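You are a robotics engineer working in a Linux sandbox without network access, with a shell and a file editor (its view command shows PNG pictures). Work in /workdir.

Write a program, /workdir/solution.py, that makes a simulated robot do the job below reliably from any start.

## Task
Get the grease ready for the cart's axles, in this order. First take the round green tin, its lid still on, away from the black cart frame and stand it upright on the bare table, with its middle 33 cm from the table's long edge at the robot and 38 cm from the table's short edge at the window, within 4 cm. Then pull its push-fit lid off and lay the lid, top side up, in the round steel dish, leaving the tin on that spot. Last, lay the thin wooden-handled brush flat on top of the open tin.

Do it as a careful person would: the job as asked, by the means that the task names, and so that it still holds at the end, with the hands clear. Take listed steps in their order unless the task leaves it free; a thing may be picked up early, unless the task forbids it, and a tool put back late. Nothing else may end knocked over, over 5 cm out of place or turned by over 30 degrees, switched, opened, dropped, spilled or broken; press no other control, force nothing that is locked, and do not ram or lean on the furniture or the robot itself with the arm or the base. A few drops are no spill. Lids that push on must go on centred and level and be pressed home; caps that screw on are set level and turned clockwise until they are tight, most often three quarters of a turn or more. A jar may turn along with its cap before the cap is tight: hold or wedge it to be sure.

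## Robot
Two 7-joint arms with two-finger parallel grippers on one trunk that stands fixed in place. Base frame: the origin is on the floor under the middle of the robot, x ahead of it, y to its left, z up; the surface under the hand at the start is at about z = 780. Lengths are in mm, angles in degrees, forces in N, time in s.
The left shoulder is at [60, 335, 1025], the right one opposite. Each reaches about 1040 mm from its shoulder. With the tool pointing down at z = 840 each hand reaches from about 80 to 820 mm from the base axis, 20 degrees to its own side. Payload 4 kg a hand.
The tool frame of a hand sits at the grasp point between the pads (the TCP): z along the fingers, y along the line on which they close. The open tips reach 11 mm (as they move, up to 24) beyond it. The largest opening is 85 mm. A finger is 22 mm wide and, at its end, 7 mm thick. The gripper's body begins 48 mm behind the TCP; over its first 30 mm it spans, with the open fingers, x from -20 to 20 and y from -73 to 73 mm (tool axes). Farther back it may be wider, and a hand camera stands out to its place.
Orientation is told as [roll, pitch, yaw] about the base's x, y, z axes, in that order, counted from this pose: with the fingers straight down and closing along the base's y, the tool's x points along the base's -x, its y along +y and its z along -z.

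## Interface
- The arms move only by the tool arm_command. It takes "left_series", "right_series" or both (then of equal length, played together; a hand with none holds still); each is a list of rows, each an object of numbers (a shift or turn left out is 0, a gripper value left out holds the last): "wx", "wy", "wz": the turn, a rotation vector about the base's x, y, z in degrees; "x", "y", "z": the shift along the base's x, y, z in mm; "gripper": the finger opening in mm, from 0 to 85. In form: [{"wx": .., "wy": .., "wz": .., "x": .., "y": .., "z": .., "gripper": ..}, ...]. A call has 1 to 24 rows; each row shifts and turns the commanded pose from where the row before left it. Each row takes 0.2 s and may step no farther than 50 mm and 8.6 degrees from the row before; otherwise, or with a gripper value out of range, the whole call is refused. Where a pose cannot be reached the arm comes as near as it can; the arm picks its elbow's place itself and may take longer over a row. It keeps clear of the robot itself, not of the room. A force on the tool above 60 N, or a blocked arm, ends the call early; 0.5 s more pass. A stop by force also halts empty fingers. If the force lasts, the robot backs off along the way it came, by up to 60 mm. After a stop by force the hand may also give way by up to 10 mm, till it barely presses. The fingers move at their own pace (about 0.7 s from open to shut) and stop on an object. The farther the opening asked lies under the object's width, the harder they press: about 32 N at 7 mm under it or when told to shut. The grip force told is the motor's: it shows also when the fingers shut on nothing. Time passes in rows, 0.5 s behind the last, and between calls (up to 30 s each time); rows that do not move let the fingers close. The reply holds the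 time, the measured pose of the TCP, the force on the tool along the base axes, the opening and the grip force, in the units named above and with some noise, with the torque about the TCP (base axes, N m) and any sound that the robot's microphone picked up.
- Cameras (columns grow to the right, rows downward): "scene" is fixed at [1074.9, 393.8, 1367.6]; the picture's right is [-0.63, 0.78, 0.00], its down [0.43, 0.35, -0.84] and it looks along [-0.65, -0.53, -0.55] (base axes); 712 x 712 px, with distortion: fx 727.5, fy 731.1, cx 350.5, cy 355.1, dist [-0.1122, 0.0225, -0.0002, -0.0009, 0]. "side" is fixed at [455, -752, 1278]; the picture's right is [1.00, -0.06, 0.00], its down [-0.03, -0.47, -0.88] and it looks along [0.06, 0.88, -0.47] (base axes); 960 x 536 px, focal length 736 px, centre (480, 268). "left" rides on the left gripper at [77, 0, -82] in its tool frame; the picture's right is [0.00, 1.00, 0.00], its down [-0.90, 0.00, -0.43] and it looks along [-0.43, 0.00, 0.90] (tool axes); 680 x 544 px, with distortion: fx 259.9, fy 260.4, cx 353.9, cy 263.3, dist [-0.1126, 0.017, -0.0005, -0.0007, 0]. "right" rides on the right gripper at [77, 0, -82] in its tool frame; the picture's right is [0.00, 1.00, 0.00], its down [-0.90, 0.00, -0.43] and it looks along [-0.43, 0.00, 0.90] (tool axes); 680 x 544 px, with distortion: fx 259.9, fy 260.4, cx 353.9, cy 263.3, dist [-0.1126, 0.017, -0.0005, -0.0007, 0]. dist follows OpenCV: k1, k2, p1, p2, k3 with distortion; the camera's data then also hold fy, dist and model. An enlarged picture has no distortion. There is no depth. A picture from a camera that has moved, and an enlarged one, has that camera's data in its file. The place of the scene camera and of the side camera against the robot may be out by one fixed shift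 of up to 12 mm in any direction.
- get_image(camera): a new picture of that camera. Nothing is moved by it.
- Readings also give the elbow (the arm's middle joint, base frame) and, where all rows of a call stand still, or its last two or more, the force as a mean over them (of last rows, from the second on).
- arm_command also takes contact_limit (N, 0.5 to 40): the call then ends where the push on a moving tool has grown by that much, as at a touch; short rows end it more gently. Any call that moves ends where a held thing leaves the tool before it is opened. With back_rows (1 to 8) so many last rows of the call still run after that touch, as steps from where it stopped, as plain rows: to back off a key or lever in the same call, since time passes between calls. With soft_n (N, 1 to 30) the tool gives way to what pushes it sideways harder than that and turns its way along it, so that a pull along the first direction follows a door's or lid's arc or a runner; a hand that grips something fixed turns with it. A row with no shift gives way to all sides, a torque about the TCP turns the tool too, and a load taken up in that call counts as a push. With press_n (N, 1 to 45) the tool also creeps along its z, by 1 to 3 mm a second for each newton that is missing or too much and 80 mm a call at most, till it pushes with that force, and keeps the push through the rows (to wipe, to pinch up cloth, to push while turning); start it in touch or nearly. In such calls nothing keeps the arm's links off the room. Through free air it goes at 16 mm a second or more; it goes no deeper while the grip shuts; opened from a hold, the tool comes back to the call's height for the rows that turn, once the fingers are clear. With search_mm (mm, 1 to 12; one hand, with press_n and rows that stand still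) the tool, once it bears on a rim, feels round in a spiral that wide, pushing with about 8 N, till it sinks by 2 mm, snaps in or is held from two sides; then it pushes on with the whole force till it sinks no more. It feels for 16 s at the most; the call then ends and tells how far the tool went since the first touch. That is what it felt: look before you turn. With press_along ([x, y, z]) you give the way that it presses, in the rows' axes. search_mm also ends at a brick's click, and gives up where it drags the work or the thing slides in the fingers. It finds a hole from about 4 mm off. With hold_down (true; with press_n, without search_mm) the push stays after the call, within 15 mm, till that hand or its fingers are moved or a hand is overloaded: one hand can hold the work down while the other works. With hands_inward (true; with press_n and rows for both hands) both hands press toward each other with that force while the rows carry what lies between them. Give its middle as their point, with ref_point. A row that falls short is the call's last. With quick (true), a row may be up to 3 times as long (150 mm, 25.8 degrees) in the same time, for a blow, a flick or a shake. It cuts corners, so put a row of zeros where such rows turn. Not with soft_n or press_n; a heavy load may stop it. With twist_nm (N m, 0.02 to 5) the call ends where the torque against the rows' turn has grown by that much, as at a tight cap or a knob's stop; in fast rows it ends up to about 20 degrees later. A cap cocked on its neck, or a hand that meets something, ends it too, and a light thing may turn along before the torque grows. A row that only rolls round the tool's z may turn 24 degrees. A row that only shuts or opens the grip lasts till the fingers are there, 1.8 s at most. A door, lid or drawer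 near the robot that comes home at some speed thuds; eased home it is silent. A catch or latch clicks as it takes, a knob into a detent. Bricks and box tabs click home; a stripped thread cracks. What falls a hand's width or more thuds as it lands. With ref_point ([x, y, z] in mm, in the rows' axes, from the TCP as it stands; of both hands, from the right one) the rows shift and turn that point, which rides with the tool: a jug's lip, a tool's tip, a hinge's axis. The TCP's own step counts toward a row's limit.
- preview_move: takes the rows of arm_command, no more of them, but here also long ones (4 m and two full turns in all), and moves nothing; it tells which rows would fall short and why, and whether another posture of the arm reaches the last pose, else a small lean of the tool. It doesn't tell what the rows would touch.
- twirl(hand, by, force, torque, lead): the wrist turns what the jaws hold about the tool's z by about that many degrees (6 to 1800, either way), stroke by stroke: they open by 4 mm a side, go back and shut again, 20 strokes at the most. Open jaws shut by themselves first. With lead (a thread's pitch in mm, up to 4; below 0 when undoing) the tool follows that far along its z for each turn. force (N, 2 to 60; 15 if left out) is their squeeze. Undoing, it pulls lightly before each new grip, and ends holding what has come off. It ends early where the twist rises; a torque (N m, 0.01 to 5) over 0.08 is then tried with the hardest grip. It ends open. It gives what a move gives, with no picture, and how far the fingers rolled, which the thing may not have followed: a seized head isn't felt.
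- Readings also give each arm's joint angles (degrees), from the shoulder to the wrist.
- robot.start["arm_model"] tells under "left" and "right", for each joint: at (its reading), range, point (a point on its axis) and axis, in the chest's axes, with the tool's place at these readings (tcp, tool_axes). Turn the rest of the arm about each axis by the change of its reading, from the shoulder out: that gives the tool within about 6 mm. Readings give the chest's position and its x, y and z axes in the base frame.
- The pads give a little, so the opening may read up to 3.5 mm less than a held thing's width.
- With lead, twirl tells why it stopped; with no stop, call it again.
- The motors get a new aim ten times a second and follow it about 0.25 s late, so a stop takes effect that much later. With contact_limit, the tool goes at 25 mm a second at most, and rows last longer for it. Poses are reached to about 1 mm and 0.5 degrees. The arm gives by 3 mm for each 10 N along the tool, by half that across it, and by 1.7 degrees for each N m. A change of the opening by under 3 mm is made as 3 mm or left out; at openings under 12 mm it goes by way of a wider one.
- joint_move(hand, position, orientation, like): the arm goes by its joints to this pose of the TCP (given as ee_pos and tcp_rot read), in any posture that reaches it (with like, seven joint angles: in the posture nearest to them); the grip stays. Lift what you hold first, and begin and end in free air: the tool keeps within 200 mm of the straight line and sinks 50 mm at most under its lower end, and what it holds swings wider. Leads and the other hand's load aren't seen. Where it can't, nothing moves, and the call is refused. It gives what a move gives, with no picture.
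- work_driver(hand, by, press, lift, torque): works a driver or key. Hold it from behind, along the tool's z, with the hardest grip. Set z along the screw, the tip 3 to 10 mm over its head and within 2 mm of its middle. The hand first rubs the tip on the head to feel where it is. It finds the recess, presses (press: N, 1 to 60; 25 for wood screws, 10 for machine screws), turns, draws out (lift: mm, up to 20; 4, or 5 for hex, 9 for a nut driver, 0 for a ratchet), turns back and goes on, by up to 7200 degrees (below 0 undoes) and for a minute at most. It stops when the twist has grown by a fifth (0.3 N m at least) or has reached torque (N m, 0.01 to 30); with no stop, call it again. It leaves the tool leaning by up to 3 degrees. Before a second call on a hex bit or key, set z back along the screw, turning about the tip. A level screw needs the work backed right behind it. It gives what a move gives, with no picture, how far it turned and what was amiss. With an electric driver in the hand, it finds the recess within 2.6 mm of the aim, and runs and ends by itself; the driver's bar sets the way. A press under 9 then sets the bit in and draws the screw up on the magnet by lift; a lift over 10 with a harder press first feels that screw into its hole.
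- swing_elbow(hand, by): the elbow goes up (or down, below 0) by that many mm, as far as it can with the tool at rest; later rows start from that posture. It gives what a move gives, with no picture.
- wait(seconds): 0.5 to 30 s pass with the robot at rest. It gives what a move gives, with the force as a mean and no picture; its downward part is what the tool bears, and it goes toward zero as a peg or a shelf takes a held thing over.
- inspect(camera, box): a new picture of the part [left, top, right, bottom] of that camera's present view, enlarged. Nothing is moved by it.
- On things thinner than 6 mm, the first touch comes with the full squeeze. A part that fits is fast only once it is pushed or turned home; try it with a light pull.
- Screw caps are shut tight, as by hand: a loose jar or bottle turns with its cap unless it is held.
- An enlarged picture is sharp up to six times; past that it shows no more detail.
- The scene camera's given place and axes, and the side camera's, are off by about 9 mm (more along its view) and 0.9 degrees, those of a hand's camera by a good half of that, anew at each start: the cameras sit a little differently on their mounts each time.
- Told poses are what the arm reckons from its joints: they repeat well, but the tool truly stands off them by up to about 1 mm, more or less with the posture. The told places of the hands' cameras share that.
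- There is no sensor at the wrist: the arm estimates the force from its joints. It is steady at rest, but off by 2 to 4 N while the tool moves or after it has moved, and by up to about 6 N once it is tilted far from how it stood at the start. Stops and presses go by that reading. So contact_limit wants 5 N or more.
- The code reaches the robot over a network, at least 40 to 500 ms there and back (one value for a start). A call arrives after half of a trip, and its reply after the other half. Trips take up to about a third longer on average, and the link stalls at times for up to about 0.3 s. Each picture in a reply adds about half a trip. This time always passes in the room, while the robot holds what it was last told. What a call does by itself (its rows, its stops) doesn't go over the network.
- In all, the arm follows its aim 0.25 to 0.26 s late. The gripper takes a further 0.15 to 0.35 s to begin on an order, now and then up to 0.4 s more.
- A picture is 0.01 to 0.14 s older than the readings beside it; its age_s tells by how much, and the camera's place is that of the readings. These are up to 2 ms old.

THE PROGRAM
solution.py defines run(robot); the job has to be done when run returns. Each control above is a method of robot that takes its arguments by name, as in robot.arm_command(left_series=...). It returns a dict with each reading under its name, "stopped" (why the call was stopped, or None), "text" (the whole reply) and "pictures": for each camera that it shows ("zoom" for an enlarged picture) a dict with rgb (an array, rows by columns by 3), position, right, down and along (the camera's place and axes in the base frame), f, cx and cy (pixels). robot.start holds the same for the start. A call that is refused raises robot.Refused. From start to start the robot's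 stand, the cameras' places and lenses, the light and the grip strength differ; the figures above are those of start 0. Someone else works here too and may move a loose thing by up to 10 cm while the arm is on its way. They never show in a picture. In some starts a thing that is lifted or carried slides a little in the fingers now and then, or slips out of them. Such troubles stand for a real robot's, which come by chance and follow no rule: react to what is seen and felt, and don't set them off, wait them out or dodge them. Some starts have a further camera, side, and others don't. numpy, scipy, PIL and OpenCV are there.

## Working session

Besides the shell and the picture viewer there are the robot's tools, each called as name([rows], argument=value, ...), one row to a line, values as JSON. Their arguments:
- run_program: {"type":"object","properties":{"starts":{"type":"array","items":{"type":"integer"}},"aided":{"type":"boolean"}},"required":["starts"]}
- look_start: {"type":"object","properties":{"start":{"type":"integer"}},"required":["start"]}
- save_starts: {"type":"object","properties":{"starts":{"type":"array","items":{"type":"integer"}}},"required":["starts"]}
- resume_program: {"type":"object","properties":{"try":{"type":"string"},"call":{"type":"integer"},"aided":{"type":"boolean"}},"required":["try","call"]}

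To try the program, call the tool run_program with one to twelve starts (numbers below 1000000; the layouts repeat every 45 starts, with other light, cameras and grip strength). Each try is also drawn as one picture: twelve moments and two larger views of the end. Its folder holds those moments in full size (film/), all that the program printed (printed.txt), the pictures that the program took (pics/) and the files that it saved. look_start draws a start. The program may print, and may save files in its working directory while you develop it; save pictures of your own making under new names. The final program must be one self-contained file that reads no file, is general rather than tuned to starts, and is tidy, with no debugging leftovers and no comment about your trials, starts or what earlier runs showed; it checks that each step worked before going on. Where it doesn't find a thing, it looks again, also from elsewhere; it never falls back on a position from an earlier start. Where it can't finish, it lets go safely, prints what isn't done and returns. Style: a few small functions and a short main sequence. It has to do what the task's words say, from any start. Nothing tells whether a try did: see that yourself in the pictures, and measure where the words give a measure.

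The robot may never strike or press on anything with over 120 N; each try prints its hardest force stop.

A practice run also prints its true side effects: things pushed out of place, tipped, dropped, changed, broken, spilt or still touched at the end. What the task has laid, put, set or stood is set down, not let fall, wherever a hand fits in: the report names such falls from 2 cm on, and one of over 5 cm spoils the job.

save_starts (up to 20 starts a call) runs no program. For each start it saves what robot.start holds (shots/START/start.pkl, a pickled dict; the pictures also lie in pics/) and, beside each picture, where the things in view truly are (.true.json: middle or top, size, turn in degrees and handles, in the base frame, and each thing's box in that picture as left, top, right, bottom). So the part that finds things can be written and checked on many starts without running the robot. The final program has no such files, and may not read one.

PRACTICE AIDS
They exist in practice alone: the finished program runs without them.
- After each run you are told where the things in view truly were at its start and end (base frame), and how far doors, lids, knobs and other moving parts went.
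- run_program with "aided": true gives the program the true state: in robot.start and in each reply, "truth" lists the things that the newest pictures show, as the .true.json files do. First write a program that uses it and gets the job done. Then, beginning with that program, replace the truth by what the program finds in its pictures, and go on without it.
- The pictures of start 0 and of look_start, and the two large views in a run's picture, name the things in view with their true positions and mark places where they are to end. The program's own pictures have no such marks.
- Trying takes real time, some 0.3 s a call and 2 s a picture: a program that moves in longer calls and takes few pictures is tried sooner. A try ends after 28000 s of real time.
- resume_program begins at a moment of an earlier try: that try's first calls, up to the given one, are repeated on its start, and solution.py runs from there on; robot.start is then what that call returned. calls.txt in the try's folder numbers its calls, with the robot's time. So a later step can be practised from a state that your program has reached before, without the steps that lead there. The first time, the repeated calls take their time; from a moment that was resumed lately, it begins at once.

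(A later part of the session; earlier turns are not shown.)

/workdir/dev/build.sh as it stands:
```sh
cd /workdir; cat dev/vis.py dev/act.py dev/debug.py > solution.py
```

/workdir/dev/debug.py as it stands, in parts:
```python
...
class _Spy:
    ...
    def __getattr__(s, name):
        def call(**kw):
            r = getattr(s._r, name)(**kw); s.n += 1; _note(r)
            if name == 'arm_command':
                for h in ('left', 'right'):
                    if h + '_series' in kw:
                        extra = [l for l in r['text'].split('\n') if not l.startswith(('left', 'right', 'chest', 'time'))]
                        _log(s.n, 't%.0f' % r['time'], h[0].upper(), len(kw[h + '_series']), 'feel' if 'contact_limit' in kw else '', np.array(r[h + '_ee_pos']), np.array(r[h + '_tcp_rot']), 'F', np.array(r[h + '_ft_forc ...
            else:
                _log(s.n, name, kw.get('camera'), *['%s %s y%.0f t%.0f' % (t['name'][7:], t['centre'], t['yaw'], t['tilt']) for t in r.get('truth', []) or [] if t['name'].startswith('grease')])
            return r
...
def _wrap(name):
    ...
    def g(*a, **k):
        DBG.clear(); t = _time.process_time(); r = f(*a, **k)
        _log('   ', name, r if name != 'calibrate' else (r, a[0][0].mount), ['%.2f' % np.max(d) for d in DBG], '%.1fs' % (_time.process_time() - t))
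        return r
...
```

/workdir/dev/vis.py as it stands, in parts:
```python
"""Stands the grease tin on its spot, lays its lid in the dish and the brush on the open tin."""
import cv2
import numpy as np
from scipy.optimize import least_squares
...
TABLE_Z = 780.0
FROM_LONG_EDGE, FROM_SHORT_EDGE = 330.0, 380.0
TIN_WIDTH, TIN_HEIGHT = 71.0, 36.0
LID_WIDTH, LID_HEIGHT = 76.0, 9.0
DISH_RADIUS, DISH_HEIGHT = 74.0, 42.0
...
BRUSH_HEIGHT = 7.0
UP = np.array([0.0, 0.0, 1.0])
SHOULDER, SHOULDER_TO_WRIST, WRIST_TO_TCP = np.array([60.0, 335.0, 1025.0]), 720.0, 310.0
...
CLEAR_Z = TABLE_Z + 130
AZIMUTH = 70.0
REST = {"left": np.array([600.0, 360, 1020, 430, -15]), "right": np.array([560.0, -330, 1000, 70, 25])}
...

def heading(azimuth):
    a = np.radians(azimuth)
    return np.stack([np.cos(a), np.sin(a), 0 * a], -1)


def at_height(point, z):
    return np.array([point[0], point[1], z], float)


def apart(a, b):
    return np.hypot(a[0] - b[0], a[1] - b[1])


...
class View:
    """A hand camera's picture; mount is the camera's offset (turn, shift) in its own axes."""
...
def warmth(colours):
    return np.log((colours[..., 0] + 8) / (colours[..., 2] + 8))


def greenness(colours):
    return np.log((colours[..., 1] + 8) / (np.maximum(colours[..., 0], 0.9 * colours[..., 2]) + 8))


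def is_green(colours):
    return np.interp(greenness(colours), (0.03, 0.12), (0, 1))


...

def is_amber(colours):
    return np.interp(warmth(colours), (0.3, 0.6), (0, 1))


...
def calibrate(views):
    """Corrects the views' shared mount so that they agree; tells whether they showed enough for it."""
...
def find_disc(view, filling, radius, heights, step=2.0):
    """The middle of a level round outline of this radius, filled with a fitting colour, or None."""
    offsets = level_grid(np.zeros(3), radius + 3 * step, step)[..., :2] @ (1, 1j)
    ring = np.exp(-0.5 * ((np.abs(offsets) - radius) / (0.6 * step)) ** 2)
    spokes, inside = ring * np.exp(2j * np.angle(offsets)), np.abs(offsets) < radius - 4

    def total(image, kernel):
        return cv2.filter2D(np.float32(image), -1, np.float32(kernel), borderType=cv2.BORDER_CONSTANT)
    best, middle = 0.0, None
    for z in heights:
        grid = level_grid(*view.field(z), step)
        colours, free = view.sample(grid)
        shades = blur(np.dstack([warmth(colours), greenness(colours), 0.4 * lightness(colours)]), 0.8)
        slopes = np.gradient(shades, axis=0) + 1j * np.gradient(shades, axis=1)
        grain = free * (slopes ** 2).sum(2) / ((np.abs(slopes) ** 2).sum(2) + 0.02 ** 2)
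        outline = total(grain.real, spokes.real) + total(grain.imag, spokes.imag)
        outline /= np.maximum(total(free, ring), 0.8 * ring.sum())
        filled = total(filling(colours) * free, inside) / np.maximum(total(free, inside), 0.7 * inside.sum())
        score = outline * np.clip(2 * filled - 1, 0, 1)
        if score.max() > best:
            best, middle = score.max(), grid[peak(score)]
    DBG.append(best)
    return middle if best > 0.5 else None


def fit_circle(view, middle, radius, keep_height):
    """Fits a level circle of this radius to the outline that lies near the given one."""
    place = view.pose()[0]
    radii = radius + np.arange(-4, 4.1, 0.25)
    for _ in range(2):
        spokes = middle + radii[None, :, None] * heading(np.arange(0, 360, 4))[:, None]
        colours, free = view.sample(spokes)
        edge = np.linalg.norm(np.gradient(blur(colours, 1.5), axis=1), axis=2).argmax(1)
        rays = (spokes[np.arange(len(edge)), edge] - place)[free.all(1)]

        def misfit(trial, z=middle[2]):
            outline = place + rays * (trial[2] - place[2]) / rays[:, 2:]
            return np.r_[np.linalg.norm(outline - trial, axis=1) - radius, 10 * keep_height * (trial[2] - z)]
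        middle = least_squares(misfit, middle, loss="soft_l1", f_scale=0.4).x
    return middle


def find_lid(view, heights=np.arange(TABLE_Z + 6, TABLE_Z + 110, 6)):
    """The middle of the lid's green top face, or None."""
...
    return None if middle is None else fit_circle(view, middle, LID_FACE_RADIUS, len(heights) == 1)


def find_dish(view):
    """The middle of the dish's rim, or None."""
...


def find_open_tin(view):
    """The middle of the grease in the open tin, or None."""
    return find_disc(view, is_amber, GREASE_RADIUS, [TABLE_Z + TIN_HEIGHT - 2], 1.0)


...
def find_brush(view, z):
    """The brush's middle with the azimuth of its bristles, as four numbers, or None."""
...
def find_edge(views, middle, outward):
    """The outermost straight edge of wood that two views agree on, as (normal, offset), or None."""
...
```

View /workdir/t1.png

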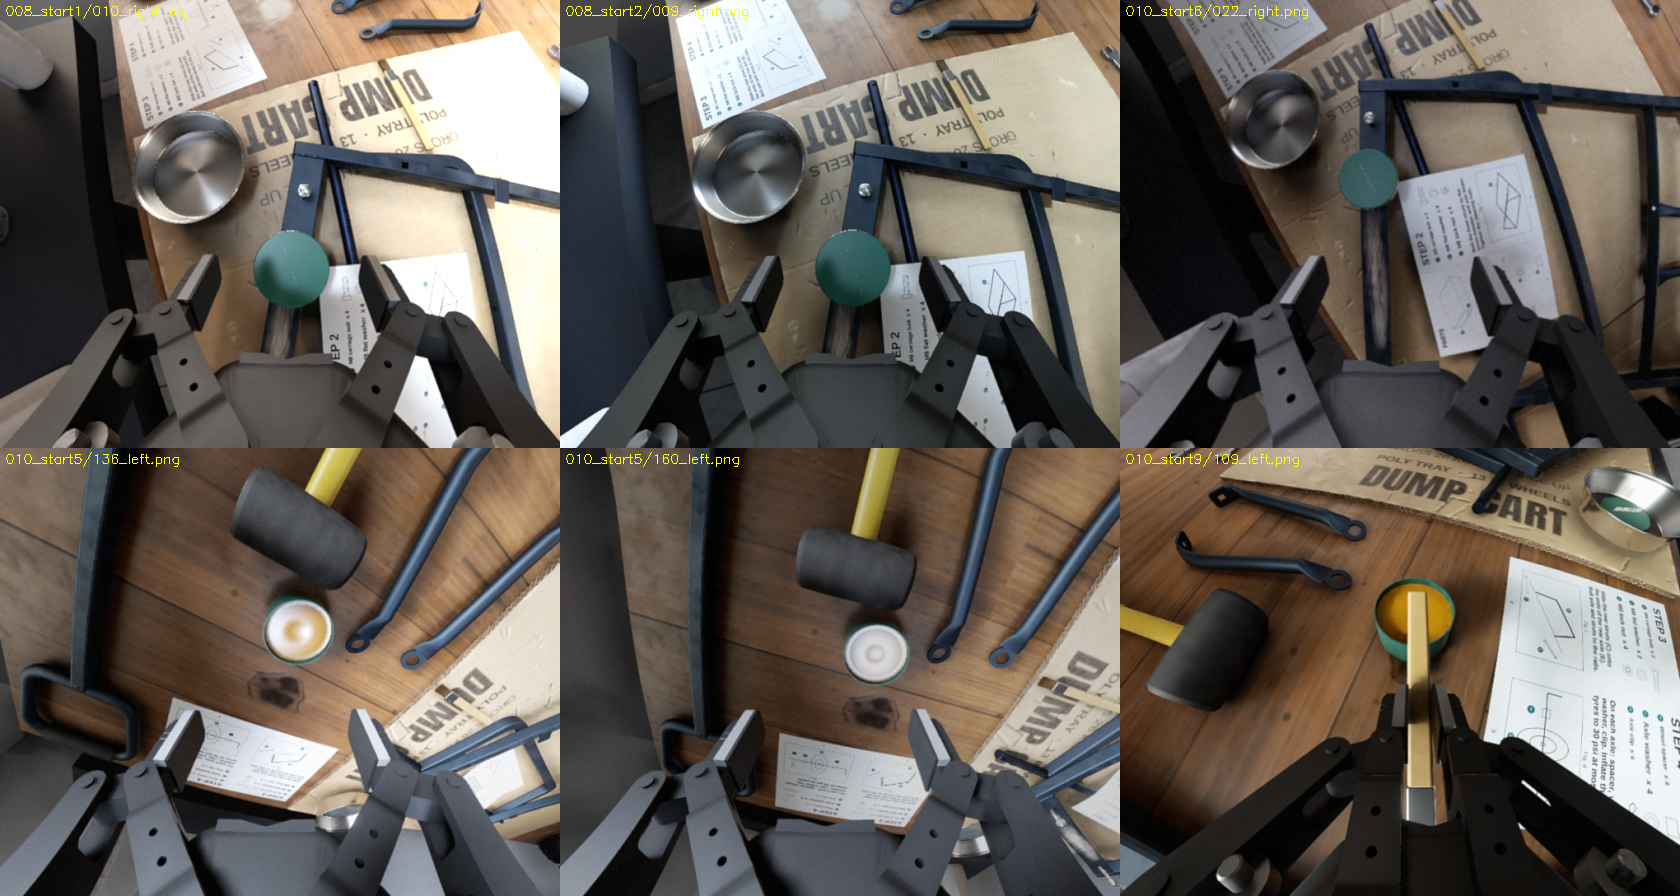

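```bash
cd /workdir; python3 - <<'E'
s=open('dev/vis.py').read()
s=s.replace("    return np.log((colours[..., 1] + 8) / (np.maximum(colours[..., 0], 0.9 * colours[..., 2]) + 8))","    return np.log((colours[..., 1] + 8) / (colours[..., 0] + 8))")
s=s.replace("(0.03, 0.12), (0, 1))","(0.08, 0.2), (0, 1))")
s=s.replace('''def is_amber(colours):
    return np.interp(warmth(colours), (0.3, 0.6), (0, 1))''','''def is_not_green(colours):
    return 1 - is_green(colours)''').replace("is_amber","is_not_green")
s=s.replace("np.clip(2 * filled - 1, 0, 1)","np.clip(2.5 * filled - 1, 0, 1)")
s=s.replace("return middle if best > 0.5 else None","return middle if best > 0.62 else None")
s=s.replace('''        middle = least_squares(misfit, middle, loss="soft_l1", f_scale=0.4).x''','''        middle = least_squares(misfit, middle, bounds=(middle - 6, middle + 6), loss="soft_l1", f_scale=0.4).x''')
a=s.index('AZIMUTH = 70.0'); b=s.index('def heading')
s=s[:a]+'''HOLD_AZIMUTH, BRUSH_AZIMUTH = 70.0, 290.0
CARRY_AZIMUTH = {"left": 350.0, "right": 70.0}
REST = {"left": np.array([600.0, 360, 1020, 430, -15]), "right": np.array([560.0, -330, 1000, 70, 25])}
LOOKOUTS = {
    "left": np.array([(470.0, 370, 1080, 215, 10), (540, 440, 1060, 260, 10), (700, 70, 980, 300, 25),
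                      (600, 280, 1020, 375, 15), (500, 0, 1000, 285, 25), (720, 300, 980, 330, 25),
                      (450, 480, 1040, 400, 0)]),
    "right": np.array([(480.0, -260, 1060, 140, 20), (640, -160, 1000, 30, 35), (560, -240, 1020, 95, 0),
                       (470, -330, 1010, 60, 25), (560, 0, 1010, 70, 25), (660, -400, 1010, 20, 25)]),
}


'''+s[b:]
open('dev/vis.py','w').write(s)
E
cat > dev/act.py <<'E'


# ---------------------------------------------------------------- the hands

class Mishap(Exception):
    """A step did not work out; the text says what was seen or felt."""


def tool_turn(pose):
    """A pose is x, y, z, the azimuth of the camera's side, and the fingers' lean toward that side."""
    return Rotation.from_euler("ZYX", [pose[3], -pose[4], 180], degrees=True)


def finger_axis(pose):
    return tool_turn(pose).apply(UP)


def shifted(pose, shift):
    return np.r_[pose[:3] + shift, pose[3:]]


def raised_to(pose, z):
    return shifted(pose, max(z - pose[2], 0) * UP)


class Hand:
    """One arm with its gripper and camera. It keeps account of the pose that it was last told."""

    def __init__(self, robot, side):
        self.robot, self.side, self.reply = robot, side, robot.start
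        self.mount = np.zeros(6)
        self.picked_at = None
        self.pose = np.array([0, 0, 0, 180, 0], float)
        self.take_pose_from_reading()

    def read(self, name):
        return np.array(self.reply[f"{self.side}_{name}"], float)

    def take_pose_from_reading(self):
        self.turn = Rotation.from_euler("xyz", self.read("tcp_rot"), degrees=True) * tool_turn([0, 0, 0, 180, 0])
        azimuth, pitch, _ = self.turn.as_euler("ZYX", degrees=True)
        azimuth += 360 * round((self.pose[3] - azimuth) / 360)
        self.pose = np.r_[self.read("ee_pos"), azimuth, -pitch]

    def send(self, rows, **options):
        """Plays the rows; gives the reason if they were cut short."""
        for first in range(0, len(rows), 24):
            self.reply = self.robot.arm_command(**{f"{self.side}_series": rows[first:first + 24]}, **options)
            if self.reply["stopped"]:
                self.take_pose_from_reading()
                break
        return self.reply["stopped"]

    def rows_to(self, pose, step):
        start, way = self.pose, pose - self.pose
        count = int(max(np.linalg.norm(way[:3]) / step, np.linalg.norm(way[3:]) / 7)) + 1
        rows = []
        for k in range(1, count + 1):
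            self.pose = start + way * k / count
            turn = (tool_turn(self.pose) * self.turn.inv()).as_rotvec(degrees=True)
            turn *= min(1, 8 / max(np.linalg.norm(turn), 1e-9))
            self.turn = Rotation.from_rotvec(turn, degrees=True) * self.turn
            rows.append(dict(zip(("x", "y", "z", "wx", "wy", "wz"), map(float, np.r_[way[:3] / count, turn]))))
        return rows

    def move(self, *poses, step=35.0):
        """Goes through the poses in free air, and settles at the last."""
        stopped = self.send([row for pose in poses for row in self.rows_to(pose, step)] + [{}])
        if stopped:
            raise Mishap(f"the {self.side} arm {stopped}")
        off = self.read("ee_pos") - self.pose[:3]
        self.pose[:3] += off if np.linalg.norm(off) > 3 else off / 2

    def feel(self, pose, step):
        """Creeps toward the pose; tells whether a touch ended the move."""
        return bool(self.send(self.rows_to(pose, step), contact_limit=7))

    def travel(self, pose):
        """Goes to a pose, over the top of everything on the table unless it is near by."""
        if apart(pose, self.pose) < 30 and np.abs(pose[3:] - self.pose[3:]).max() < 15:
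            self.move(pose)
        else:
            clear = TABLE_Z + (100 if self.holds() else 130)
            self.move(raised_to(self.pose, clear), raised_to(pose, clear), pose)

    def rise(self, height):
        self.move(shifted(self.pose, height * UP), step=20)

    def rest(self):
        self.travel(REST[self.side])

    def reaches(self, pose):
        shoulder = SHOULDER * (1, 1 if self.side == "left" else -1, 1)
        return np.linalg.norm(pose[:3] - WRIST_TO_TCP * finger_axis(pose) - shoulder) < SHOULDER_TO_WRIST

    def grip(self, opening):
        """Sets the fingers, and gives the opening that they came to."""
        self.send([{"gripper": float(opening)}, {}, {}])
        return float(self.read("width"))

    def take(self, name, least, most):
        """Shuts the fingers on a thing, which has to have a width in this range."""
        width = self.grip(max(least - 12, 0))
        if not least < width < most:
            raise Mishap(f"the {name} was not caught: the fingers stopped at {width:.0f} mm")
        self.picked_at = self.pose

    def release(self):
        self.picked_at = None
        self.grip(min(self.read("width") + 20, 85))

    def holds(self):
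        return self.picked_at is not None and self.read("gripper_force") > 5 and self.read("width") > 3

    def look(self):
        picture = self.robot.get_image(camera=self.side)["pictures"][self.side]
        return View(picture, self.mount, self.holds())

    def let_go(self):
        """Puts what the hand holds back where it was taken, and lifts the open hand clear."""
        with suppress(Mishap):
            self.move(self.pose)
            if self.holds() and np.linalg.norm(self.pose - self.picked_at) > 10:
                self.travel(shifted(self.picked_at, 25 * UP))
                self.feel(shifted(self.picked_at, -10 * UP), step=2)
        self.release()
        self.send(self.rows_to(raised_to(self.pose, TABLE_Z + 130), 15))
        self.grip(85)


def lookouts(hand, near):
    """Poses to look from: first high above the given place, then those nearest to it."""
    yield np.r_[at_height(near, TABLE_Z + 200) - 50 * heading(hand.pose[3]), hand.pose[3:]]
    yield from sorted(LOOKOUTS[hand.side], key=lambda pose: apart(pose, near))


def home_in(hand, name, find, hover, guess, near=None):
    """Hovers at a thing until a fresh picture shows it where the hand expects it."""
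    elsewhere, misses = lookouts(hand, guess if near is None else near), 0
    for _ in range(20):
        if guess is None:
            pose = next(elsewhere, None)
            if pose is None:
                break
            hand.travel(pose)
            guess = find(hand.look())
            continue
        aside = min(misses, 1) * (30 * UP + 35 * heading(hand.pose[3] + 90 * (-1) ** misses))
        hand.travel(shifted(hover(guess), aside))
        found = find(hand.look())
        if found is not None and np.abs(hover(found) - hover(guess)).max() < 6:
            return found
        guess, misses = found, misses + (found is None)
    raise Mishap(f"the {name} was not found")


# ---------------------------------------------------------------- looking round

def survey(hand, find):
    """Calibrates the hand's camera from one lookout after another, until find succeeds with the views."""
    views = [View(hand.robot.start["pictures"][hand.side], hand.mount)]
    for lookout in LOOKOUTS[hand.side]:
        hand.travel(lookout)
        views.insert(0, hand.look())
        found = find(views) if len(views) > 4 and calibrate(views) else None
        if found is not None:
            return found
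    raise Mishap(f"the {hand.side} camera did not show what was looked for")


def find_spot(views):
    """Where the tin is to stand, measured from the table's two edges, or None."""
    long_edge = find_edge(views, np.array([400, 330, TABLE_Z]), 180)
    short_edge = find_edge(views, np.array([520, 500, TABLE_Z]), 90)
    if long_edge is None or short_edge is None:
        return None
    normals, offsets = zip(long_edge, short_edge)
    return at_height(np.linalg.solve(normals, np.subtract(offsets, (FROM_LONG_EDGE, FROM_SHORT_EDGE))), TIN_TOP_Z)


def find_tin_and_dish(views):
    tin, dish = (next((p for p in map(find, views) if p is not None), None) for find in (find_lid, find_dish))
    return None if tin is None or dish is None else (tin, dish)


# ---------------------------------------------------------------- the tin

def tin_grasp(top, azimuth):
    return np.r_[top - 5 * UP, azimuth, 35]


def take_tin(hand, top):
    """Grips the tin from above, from another side if a finger meets something."""
    for azimuth in CARRY_AZIMUTH[hand.side] + np.array([0, -35, 35, -70]):
        grasp = tin_grasp(top, azimuth)
        hand.travel(shifted(grasp, 45 * UP))
        if not hand.feel(grasp, step=5):
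            return hand.take("tin", TIN_WIDTH - 5, LID_WIDTH + 3)
    raise Mishap("the fingers found no room round the tin")


def stand_tin(hand, find, spot, guess):
    """Carries the tin to the spot, unless it stands there."""
    def over(top):
        return shifted(tin_grasp(top, CARRY_AZIMUTH[hand.side]), 45 * UP)
    top = home_in(hand, "tin", find, over, guess)
    if np.linalg.norm(top - spot) < 20:
        return
    take_tin(hand, top)
    lifted, above = shifted(hand.pose, 42 * UP), shifted(over(spot), -25 * UP)
    hand.move(lifted, raised_to(0.35 * lifted + 0.65 * above, lifted[2]), above, step=25)
    hand.feel(shifted(above, -32 * UP), step=2)
    hand.release()
    if np.linalg.norm(home_in(hand, "tin", find, over, spot) - spot) > 20:
        raise Mishap("the tin does not stand on its spot")


def hold_tin(right, top):
    """Grips the tin's body from the side, below the lid."""
    ahead = heading(HOLD_AZIMUTH)
    for short in (0, 3, 6):
        hold = np.r_[at_height(top, TABLE_Z + 17.5) - (16 + short) * ahead, HOLD_AZIMUTH, 65]
        right.move(shifted(hold, 45 * UP - 45 * ahead))
        blocked = right.feel(shifted(hold, 4 * UP - 45 * ahead), step=5)
        seen = find_lid(right.look(), [TIN_TOP_Z])
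        if blocked or seen is None or apart(seen, top) > 5:
            raise Mishap("the tin is no longer where it stood")
        right.move(shifted(hold, -30 * ahead), hold, step=10)
        if TIN_WIDTH - 5 < right.grip(55) < TIN_WIDTH + 0.5:
            return
        right.grip(85)
        right.move(shifted(hold, -45 * ahead), step=10)
    raise Mishap("the tin's body was not caught")


# ---------------------------------------------------------------- the lid

def lid_grasp(top):
    return np.r_[top + 5.5 * UP + 4.5 * heading(HOLD_AZIMUTH), HOLD_AZIMUTH + 360, -15]


def lid_hover(top):
    return shifted(lid_grasp(raised_to(top, TIN_TOP_Z)), 50 * UP - 40 * heading(HOLD_AZIMUTH))


def pull_apart(left, right):
    """Pulls the lid up in short steps while the other hand keeps the tin down on the table."""
    start = np.array([left.read("ee_pos")[2], right.read("ee_pos")[2]])
    pushed, down = 0.0, 2.0
    for _ in range(20):
        left.reply = right.reply = left.robot.arm_command(left_series=[{"z": 2.0}], right_series=[{"z": -down}])
        pushed += down
        lid_up, tin_up = np.array([left.read("ee_pos")[2], right.read("ee_pos")[2]]) - start
        if left.reply["stopped"] or lid_up - tin_up > 8:
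            break
        down = float(np.clip(tin_up + 2.5, 0, 6)) if lid_up - tin_up < 4 else 0.0
    if left.reply["stopped"]:
        right.take_pose_from_reading()
    else:
        right.send([{"z": pushed / 2}] * 2)
    left.take_pose_from_reading()


def pull_lid(left, right, top):
    """Leaves the lid in the left hand and the open tin on the table."""
    ahead, grasp = heading(HOLD_AZIMUTH), lid_grasp(top)
    hold_tin(right, top)
    left.travel(shifted(grasp, 40 * ahead - 110 * finger_axis(grasp)))
    left.move(shifted(grasp, -30 * finger_axis(grasp)))
    left.feel(grasp, step=5)
    left.take("lid", LID_WIDTH - 5, LID_WIDTH + 3)
    pull_apart(left, right)
    left.move(shifted(left.pose, 12 * UP), shifted(left.pose, 25 * UP + 80 * ahead), step=20)
    right.release()
    right.move(shifted(right.pose, 3 * UP - 55 * ahead), step=15)


def pick_up_lid(left, top):
    grasp = lid_grasp(top)
    left.move(shifted(lid_hover(top), 40 * heading(HOLD_AZIMUTH)))
    left.feel(shifted(grasp, -8 * UP), step=2.5)
    left.rise(5.5)
    left.take("lid", LID_WIDTH - 5, LID_WIDTH + 3)


def lid_in_dish(view):
    lid, rim = find_lid(view), find_dish(view)
    return lid is not None and rim is not None and apart(lid, rim) < 25 and lid[2] < rim[2]


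def lay_lid(left, dish):
    rim = home_in(left, "dish", find_dish, lid_hover, dish)
    low = lid_grasp(rim - 4 * UP)
    left.move(shifted(low, 40 * UP), low, step=15)
    left.feel(shifted(low, -30 * UP), step=2)
    left.release()
    left.rise(90)
    if not lid_in_dish(left.look()):
        raise Mishap("the lid is not in the dish")


def move_lid(left, right, spot, dish):
    """Brings the lid into the dish: off the tin, or from wherever it has come to lie."""
    right.travel(shifted(tin_grasp(spot, HOLD_AZIMUTH), 55 * UP))
    view = right.look()
    top = find_open_tin(view)
    if top is None:
        top = find_lid(view, [TIN_TOP_Z])
        if top is None or apart(top, spot) > 25:
            right.rest()
            stand_tin(left, find_lid, spot, spot)
            left.rest()
            raise Mishap("the tin had left its spot")
        pull_lid(left, right, top)
    right.rest()
    if not left.holds():
        top = home_in(left, "lid", find_lid, lid_hover, None, near=(spot + dish) / 2)
        if lid_in_dish(left.look()):
            return
        pick_up_lid(left, top)
    lay_lid(left, dish)


# ---------------------------------------------------------------- the brush

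def brush_pose(underside, azimuth):
    """The pose that has the lower corners of the finger tips at this point."""
    return np.r_[underside + 24.3 * UP - 9 * heading(azimuth), azimuth, 45]


def brush_grasp(hand, brush):
    """The grasp of the brush's middle, as square to it as the arm's reach allows."""
    for skew in (0, 10, -10, 20, -20, 30, -30, 45, -45):
        grasp = brush_pose(brush[:3] - BRUSH_HEIGHT * UP, (brush[3] - 210) % 180 + 210 + skew)
        if hand.reaches(grasp):
            return grasp
    raise Mishap("the brush is out of reach")


def take_brush(left, near):
    def over(brush):
        grasp = brush_grasp(left, brush)
        return shifted(grasp, -90 * finger_axis(grasp))
    left.travel(LOOKOUTS["left"][2])
    brush = home_in(left, "brush", lambda view: find_brush(view, TABLE_Z + 11), over, None, near)
    grasp = brush_grasp(left, brush)
    left.grip(40)
    left.move(shifted(grasp, 35 * UP))
    left.feel(shifted(grasp, -10 * UP), step=2)
    left.rise(1)
    left.take("brush", 8, 18)
    left.rise(50)


def lay_brush(left, spot):
    def laid(tin):
        return brush_pose(at_height(tin, TIN_TOP_Z), BRUSH_AZIMUTH)

    def before(tin):
        return shifted(laid(tin), 25 * UP - 95 * heading(BRUSH_AZIMUTH))
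    take_brush(left, LOOKOUTS["left"][2])
    left.move(before(spot), step=25)
    tin = home_in(left, "open tin", find_open_tin, before, spot)
    if apart(tin, spot) > 28:
        left.let_go()
        stand_tin(left, find_open_tin, spot, tin)
        raise Mishap("the tin had left its spot")
    left.move(shifted(laid(tin), 25 * UP), shifted(laid(tin), 6 * UP), step=15)
    left.feel(shifted(laid(tin), -4 * UP), step=1)
    left.release()
    left.rise(40)
    left.grip(85)
    left.move(shifted(laid(tin), -90 * finger_axis(laid(tin))))
    brush = find_brush(left.look(), TIN_TOP_Z + BRUSH_HEIGHT - 1)
    if brush is None or apart(brush, tin) > 20:
        raise Mishap("the brush does not lie on the tin")


# ---------------------------------------------------------------- the job

def persist(hands, step, *arguments):
    """Runs a step, and after a mishap lets go and begins it afresh."""
    for tries_left in range(4, -1, -1):
        try:
            return step(*arguments)
        except Mishap as why:
            if not tries_left:
                raise
            print("Trying again:", why)
            for hand in hands:
                hand.let_go()


def run(robot):
    left, right = Hand(robot, "left"), Hand(robot, "right")
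    to_do = ["stand the tin on its spot", "lay the lid in the dish", "lay the brush on the tin"]
    try:
        spot = survey(left, find_spot)
        left.rest()
        tin, dish = survey(right, find_tin_and_dish)
        persist([right], stand_tin, right, find_lid, spot, tin)
        to_do.pop(0)
        persist([left, right], move_lid, left, right, spot, dish)
        to_do.pop(0)
        persist([left], lay_brush, left, spot)
    except (Mishap, robot.Refused) as why:
        print(f"Not done: {'; '.join(to_do)} ({why})")
        left.let_go()
        right.let_go()
    with suppress(Mishap):
        left.rest()
E
python3 - <<'E'
s=open('/workdir/dev/vis.py').read()
s=s.replace("import cv2\n","from contextlib import suppress\n\nimport cv2\n",1)
s=s.replace("TIN_WIDTH, TIN_HEIGHT = 71.0, 36.0\nLID_WIDTH, LID_HEIGHT = 76.0, 9.0","TIN_WIDTH, LID_WIDTH, TIN_TOP_Z = 71.0, 76.0, TABLE_Z + 37")
s=s.replace("[TABLE_Z + TIN_HEIGHT - 2], 1.0)","[TIN_TOP_Z - 3], 1.0)")
open('/workdir/dev/vis.py','w').write(s)
s=open('/workdir/dev/debug.py').read()
s=s.replace("*['%s %s y%.0f t%.0f' % (t['name'][7:], t['centre'], t['yaw'], t['tilt']) for t in r.get('truth', []) or [] if t['name'].startswith('grease')]","*['%s %s y%.0f t%.0f' % (t['name'].replace('grease ', '').replace('steel parts ', ''), t['centre'], t['yaw'], t['tilt']) for t in r.get('truth', []) or [] if t['name'].startswith(('grease', 'steel parts'))]")
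s=s.replace("DBG.clear(); t = _time.process_time(); r = f(*a, **k)","DBG.clear(); t = _time.process_time(); r = f(*a, **k)")
open('/workdir/dev/debug.py','w').write(s)
E
sh dev/build.sh; python3 -m py_compile solution.py
export OMP_NUM_THREADS=1 OPENBLAS_NUM_THREADS=1; timeout 100 python3 dev/t_all.py open '009*' '010*'; timeout 400 python3 dev/t_all.py lid '008*' '010*'
```

```text
open well visible 27 found 27 scores [74.1 77.7 96.9 97.7]
 err mean [-0.1  1.0  0.0] max [1.0 2.4 0.0]
 false 0 of 144 ; best score where unseen [51.5 51.9 52.3 52.8 58.0]
lid well visible 75 found 75 scores [83.6 88.4 92.2 95.3]
 err mean [ 1.0 -0.2 -2.5] max [ 6.9  2.5 17.5]
 false 2 of 245 ; best score where unseen [52.5 52.7 54.9 55.3 55.8]
  false 008_start15/pics/018_left.png 0.66 vis 1.00 slant 1.40 [ 521.4 -258.9  881.4]
  false 008_start4/pics/000_left.png 0.69 vis 1.00 slant 1.48 [ 508.8 -203.7  885.5]
```

```bash
cd /workdir && ls dev runs | head -100 && cat dev/vis.py
```

```text
dev:
act.py
base.py
build.sh
debug.py
lg.sh
load.py
m1.py
mounts.pkl
nth.py
sheet.py
t_all.py
t_b2.py
t_b3.py
t_cal.py
t_cal2.py
t_edge.py
t_find.py
t_rad.py
v_brush.py
v_edge.py
v_tin.py
vis.py

runs:
004_start0
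005_start0
006_start0
007_start0
008_start0
008_start1
008_start10
008_start12
008_start14
008_start15
008_start16
008_start2
008_start3
008_start4
008_start7
008_start8
009_start3
010_start3
010_start5
010_start6
010_start9
"""Stands the grease tin on its spot, lays its lid in the dish and the brush on the open tin."""
from contextlib import suppress

import cv2
import numpy as np
from scipy.optimize import least_squares
from scipy.spatial.transform import Rotation

TABLE_Z = 780.0
FROM_LONG_EDGE, FROM_SHORT_EDGE = 330.0, 380.0
TIN_WIDTH, LID_WIDTH, TIN_TOP_Z = 71.0, 76.0, TABLE_Z + 37
DISH_RADIUS, DISH_HEIGHT = 74.0, 42.0
LID_FACE_RADIUS, GREASE_RADIUS = 36.4, 33.0
BRUSH_HEIGHT = 7.0
UP = np.array([0.0, 0.0, 1.0])
SHOULDER, SHOULDER_TO_WRIST, WRIST_TO_TCP = np.array([60.0, 335.0, 1025.0]), 720.0, 310.0
# Where the gripper begins in its camera's view: tangents to the side, and tangents downward.
OPEN_OUTLINE = (0.26, 0.27, 0.64, 1.05, 1.9), (0.68, 0.1, 0.12, 0.44, 0.95)
HELD_OUTLINE = (0.2, 0.5, 1.05, 1.9), (-0.05, 0.1, 0.44, 0.95)
CLEAR_Z = TABLE_Z + 130
HOLD_AZIMUTH, BRUSH_AZIMUTH = 70.0, 290.0
CARRY_AZIMUTH = {"left": 350.0, "right": 70.0}
REST = {"left": np.array([600.0, 360, 1020, 430, -15]), "right": np.array([560.0, -330, 1000, 70, 25])}
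LOOKOUTS = {
    "left": np.array([(470.0, 370, 1080, 215, 10), (540, 440, 1060, 260, 10), (700, 70, 980, 300, 25),
                      (600, 280, 1020, 375, 15), (500, 0, 1000, 285, 25), (720, 300, 980, 330, 25),
                      (450, 480, 1040, 400, 0)]),
    "right": np.array([(480.0, -260, 1060, 140, 20), (640, -160, 1000, 30, 35), (560, -240, 1020, 95, 0),
                       (470, -330, 1010, 60, 25), (560, 0, 1010, 70, 25), (660, -400, 1010, 20, 25)]),
}


def heading(azimuth):
    a = np.radians(azimuth)
    return np.stack([np.cos(a), np.sin(a), 0 * a], -1)


def at_height(point, z):
    return np.array([point[0], point[1], z], float)


def apart(a, b):
    return np.hypot(a[0] - b[0], a[1] - b[1])


# ---------------------------------------------------------------- pictures

class View:
    """A hand camera's picture; mount is the camera's offset (turn, shift) in its own axes."""

    def __init__(self, picture, mount, holding=False):
        self.picture, self.mount, self.holding = picture, mount, holding
        self.rgb = np.asarray(picture["rgb"], np.float32)

    def pose(self, mount=None):
        mount = self.mount if mount is None else mount
        axes = np.array([self.picture[k] for k in ("right", "down", "along")], float)
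        turned = Rotation.from_rotvec(mount[:3], degrees=True).as_matrix() @ axes
        return self.picture["position"] + mount[3:] @ axes, turned

    def tangents(self, points):
        place, axes = self.pose()
        right, down, along = np.tensordot(axes, points - place, (1, -1)).astype(np.float32)
        return np.array([right, down]) / np.maximum(along, 1)

    def sample(self, points):
        """The colours at a grid of points in the room, and which of them the fingers leave free."""
        lens = self.picture
        x, y = self.tangents(points)
        k1, k2, p1, p2, k3 = map(float, lens["dist"])
        r2 = np.minimum(x * x + y * y, 4.0)
        gain = 1 + r2 * (k1 + r2 * (k2 + r2 * k3))
        u = lens["cx"] + lens["f"] * (x * gain + 2 * p1 * x * y + p2 * (r2 + 2 * x * x))
        v = lens["cy"] + lens.get("fy", lens["f"]) * (y * gain + 2 * p2 * x * y + p1 * (r2 + 2 * y * y))
        height, width = self.rgb.shape[:2]
        free = (r2 < 4) & (u > 2) & (u < width - 3) & (v > 2) & (v < height - 3)
        free &= y < np.interp(np.abs(x), *(HELD_OUTLINE if self.holding else OPEN_OUTLINE))
        return cv2.remap(self.rgb, np.float32(u), np.float32(v), cv2.INTER_LINEAR,
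                         borderMode=cv2.BORDER_REPLICATE), free

    def field(self, z):
        """Middle and half width of the part of the level z that this view shows well."""
        place = self.pose()[0]
        return at_height(place, z), min(1.3 * (place[2] - z) + 40, 380)


def level_grid(centre, half, step, azimuth=0.0):
    """A level grid of points: row after row along the azimuth, column after column to its left."""
    along, across = (step * np.arange(-round(h / step), round(h / step) + 1) for h in np.broadcast_to(half, 2))
    return centre + along[:, None, None] * heading(azimuth) + across[None, :, None] * heading(azimuth + 90)


def blur(image, sigma):
    return cv2.GaussianBlur(np.float32(image), (0, 0), sigma)


def shrink(mask, size):
    return cv2.erode(np.uint8(mask), np.ones((size, size), np.uint8), borderValue=0) > 0


def peak(image):
    return np.unravel_index(image.argmax(), image.shape)


def lightness(colours):
    return np.log(colours[..., 0] + colours[..., 1] + colours[..., 2] + 30)


def warmth(colours):
    return np.log((colours[..., 0] + 8) / (colours[..., 2] + 8))


def greenness(colours):
    return np.log((colours[..., 1] + 8) / (colours[..., 0] + 8))


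def is_green(colours):
    return np.interp(greenness(colours), (0.08, 0.2), (0, 1))


def is_grey(colours):
    return np.interp(warmth(colours), (0.3, 0.6), (1, 0))


def is_not_green(colours):
    return 1 - is_green(colours)


# ---------------------------------------------------------------- how a camera sits on its mount

def vertex(three):
    """Where the parabola through three neighbouring values peaks, counted from the middle one."""
    return 0.5 * (three[2] - three[0]) / max(2 * three[1] - three[0] - three[2], 1e-9)


def follow_marks(views, step=1.25, half=12, reach=16):
    """Follows marks on the table from view to view; gives their view tangents (NaN where unseen)."""
    grid = level_grid(np.array([650, 0, TABLE_Z + 4]), (400, 600), step)
    maps = []
    for view in views:
        colours, free = view.sample(grid)
        grey = lightness(colours)
        free &= np.linalg.norm(grid - view.pose()[0], axis=2) < 520
        maps.append((blur(grey, 0.9) - blur(grey, 6), shrink(free, 2 * half + 1)))
    tracks, wide = [], half + reach
    inner = shrink(np.ones(grid.shape[:2]), 2 * wide + 1)
    for detail, free in maps:
        marks = cv2.goodFeaturesToTrack(detail, 200, 0.02, 14, mask=np.uint8(free & inner), blockSize=9)
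        for c, r in [] if marks is None else marks[:, 0].astype(int):
            patch = detail[r - half:r + half + 1, c - half:c + half + 1]
            track = np.full((len(views), 2), np.nan)
            for k, (other, other_free) in enumerate(maps):
                window = other[r - wide:r + wide + 1, c - wide:c + wide + 1]
                fit = cv2.matchTemplate(window, patch, cv2.TM_CCOEFF_NORMED)
                i, j = peak(fit)
                if other_free[r, c] and fit[i, j] > 0.8 and 0 < i < 2 * reach and 0 < j < 2 * reach:
                    shift = [i - reach + vertex(fit[i - 1:i + 2, j]), j - reach + vertex(fit[i, j - 1:j + 2]), 0]
                    track[k] = views[k].tangents(grid[r, c] + step * np.array(shift))
            if np.isfinite(track[:, 0]).sum() >= 3:
                tracks.append(track)
    return np.array(tracks)


def ray_misses(views, tracks, mount):
    """How far each mark's rays pass from their common point."""
    places, axes = map(np.array, zip(*(view.pose(mount) for view in views)))
    rays = np.einsum("tvi,vij->tvj", np.dstack([np.nan_to_num(tracks), np.ones(tracks.shape[:2])]), axes)
    rays /= np.linalg.norm(rays, axis=2, keepdims=True)
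    across = (np.eye(3) - rays[..., :, None] * rays[..., None, :]) * np.isfinite(tracks[..., :1, None])
    points = np.linalg.solve(across.sum(1), np.einsum("tvij,vj->ti", across, places)[..., None])[..., 0]
    return np.einsum("tvij,tvj->tvi", across, points[:, None] - places)


def calibrate(views):
    """Corrects the views' shared mount so that they agree; tells whether they showed enough for it."""
    mount = views[0].mount
    for scale in (1.0, 0.4):
        tracks = follow_marks(views)
        if len(tracks) < 40:
            return False
        mount[:] = least_squares(lambda m: np.r_[ray_misses(views, tracks, m).ravel(), m[:3], m[3:] / 10],
                                 mount, loss="cauchy", f_scale=scale).x
    return True


# ---------------------------------------------------------------- finding things

def find_disc(view, filling, radius, heights, step=2.0):
    """The middle of a level round outline of this radius, filled with a fitting colour, or None."""
    offsets = level_grid(np.zeros(3), radius + 3 * step, step)[..., :2] @ (1, 1j)
    ring = np.exp(-0.5 * ((np.abs(offsets) - radius) / (0.6 * step)) ** 2)
    spokes, inside = ring * np.exp(2j * np.angle(offsets)), np.abs(offsets) < radius - 4

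    def total(image, kernel):
        return cv2.filter2D(np.float32(image), -1, np.float32(kernel), borderType=cv2.BORDER_CONSTANT)
    best, middle = 0.0, None
    for z in heights:
        grid = level_grid(*view.field(z), step)
        colours, free = view.sample(grid)
        shades = blur(np.dstack([warmth(colours), greenness(colours), 0.4 * lightness(colours)]), 0.8)
        slopes = np.gradient(shades, axis=0) + 1j * np.gradient(shades, axis=1)
        grain = free * (slopes ** 2).sum(2) / ((np.abs(slopes) ** 2).sum(2) + 0.02 ** 2)
        outline = total(grain.real, spokes.real) + total(grain.imag, spokes.imag)
        outline /= np.maximum(total(free, ring), 0.8 * ring.sum())
        filled = total(filling(colours) * free, inside) / np.maximum(total(free, inside), 0.7 * inside.sum())
        score = outline * np.clip(2.5 * filled - 1, 0, 1)
        if score.max() > best:
            best, middle = score.max(), grid[peak(score)]
    DBG.append(best)
    return middle if best > 0.62 else None


def fit_circle(view, middle, radius, keep_height):
    """Fits a level circle of this radius to the outline that lies near the given one."""
    place = view.pose()[0]
    radii = radius + np.arange(-4, 4.1, 0.25)
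    for _ in range(2):
        spokes = middle + radii[None, :, None] * heading(np.arange(0, 360, 4))[:, None]
        colours, free = view.sample(spokes)
        edge = np.linalg.norm(np.gradient(blur(colours, 1.5), axis=1), axis=2).argmax(1)
        rays = (spokes[np.arange(len(edge)), edge] - place)[free.all(1)]

        def misfit(trial, z=middle[2]):
            outline = place + rays * (trial[2] - place[2]) / rays[:, 2:]
            return np.r_[np.linalg.norm(outline - trial, axis=1) - radius, 10 * keep_height * (trial[2] - z)]
        middle = least_squares(misfit, middle, bounds=(middle - 6, middle + 6), loss="soft_l1", f_scale=0.4).x
    return middle


def find_lid(view, heights=np.arange(TABLE_Z + 6, TABLE_Z + 110, 6)):
    """The middle of the lid's green top face, or None."""
    middle = find_disc(view, is_green, LID_FACE_RADIUS, heights)
    return None if middle is None else fit_circle(view, middle, LID_FACE_RADIUS, len(heights) == 1)


def find_dish(view):
    """The middle of the dish's rim, or None."""
    return find_disc(view, is_grey, DISH_RADIUS, TABLE_Z + DISH_HEIGHT + np.array([0, 4, 8]))


def find_open_tin(view):
    """The middle of the grease in the open tin, or None."""
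    return find_disc(view, is_not_green, GREASE_RADIUS, [TIN_TOP_Z - 3], 1.0)


def brush_scores(colours, free, step):
    """How much each point looks like the middle of a brush that lies along the rows, bristles last."""
    def box(image, length, width):
        return cv2.blur(np.float32(image), (int(width / step) | 1, int(length / step) | 1))

    def at(image, along, across=0):
        return np.roll(image, (-round(along / step), -round(across / step)), (0, 1))

    def stripe(shade):
        line = box(shade, 14, 1.5)
        left, right = at(line, 0, 4), at(line, 0, -4)
        beside = [np.minimum(at(line, 0, 8 * side), at(line, 0, 10 * side)) for side in (1, -1)]
        return np.minimum(left - beside[0], right - beside[1]) - np.abs(left - right)

    def enough(excess, scale):
        return np.tanh(np.maximum(excess, 0) / scale)
    warm, light = box(warmth(colours), 14, 7), box(lightness(colours), 14, 7)
    edged = enough(np.maximum(stripe(warmth(colours)), 0.4 * stripe(lightness(colours))), 0.05)
    handle = at(box(edged * free, 112, 0), -23) - 0.3 * at(box(edged, 20, 0), -104)
    wooden = enough(np.min([at(warm, along) for along in range(-70, 35, 17)], 0) - at(warm, 50), 0.12)
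    ferrule = enough(at(warm, 70) - at(warm, 50), 0.12)
    narrow = enough(np.minimum(at(warm, 50, 14), at(warm, 50, -14)) - at(warm, 50) + 0.1, 0.12)
    bristles = enough(np.maximum(at(light, -23), at(light, 50)) - at(light, 70), 0.25)
    score = handle * wooden * ferrule * narrow * bristles * at(free, 70)
    score[:round(85 / step)] = score[-round(80 / step):] = 0
    return score


def find_brush(view, z):
    """The brush's middle with the azimuth of its bristles, as four numbers, or None."""
    middle, half = view.field(z)
    azimuths = np.arange(0, 360, 5)
    for step in (2.0, 0.75):
        found = []
        for azimuth in azimuths:
            grid = level_grid(middle, half, step, azimuth)
            score = brush_scores(*view.sample(grid), step)
            found.append((score.max(), azimuth, grid[peak(score)].copy()))
        best, azimuth, middle = max(found, key=lambda f: f[0])
        half, azimuths = (130, 25), azimuth + np.arange(-5, 5.1, 0.5)
    DBG.append(best)
    return np.r_[middle, azimuth] if best > 0.5 else None


def find_edge(views, middle, outward):
    """The outermost straight edge of wood that two views agree on, as (normal, offset), or None."""
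    azimuths, lines = outward + np.arange(-10, 10.1, 1.0), []
    for azimuth in azimuths:
        grid = level_grid(middle, (350, 150), 2.0, azimuth)
        steps = []
        for view in views:
            colours, free = view.sample(grid)
            shade = cv2.blur(warmth(colours) + 0.2 * lightness(colours), (7, 3))
            steps.append(np.tanh((shade[:-4] - shade[4:]) / 0.15) * shrink(free, 9)[2:-2])
        lines.append(np.sort(steps, 0)[-2].mean(1))
    lines = np.array(lines)
    DBG.append(lines.max(0))
    clear = np.flatnonzero(lines.max(0) > 0.65)
    if len(clear) == 0:
        return None
    lines[:, :max(clear[-1] - 6, 0)] = 0
    turn, row = peak(lines)
    normal = heading(azimuths[turn])[:2]
    return normal, normal @ middle[:2] + 2.0 * (row - lines.shape[1] // 2)


DBG = []
```

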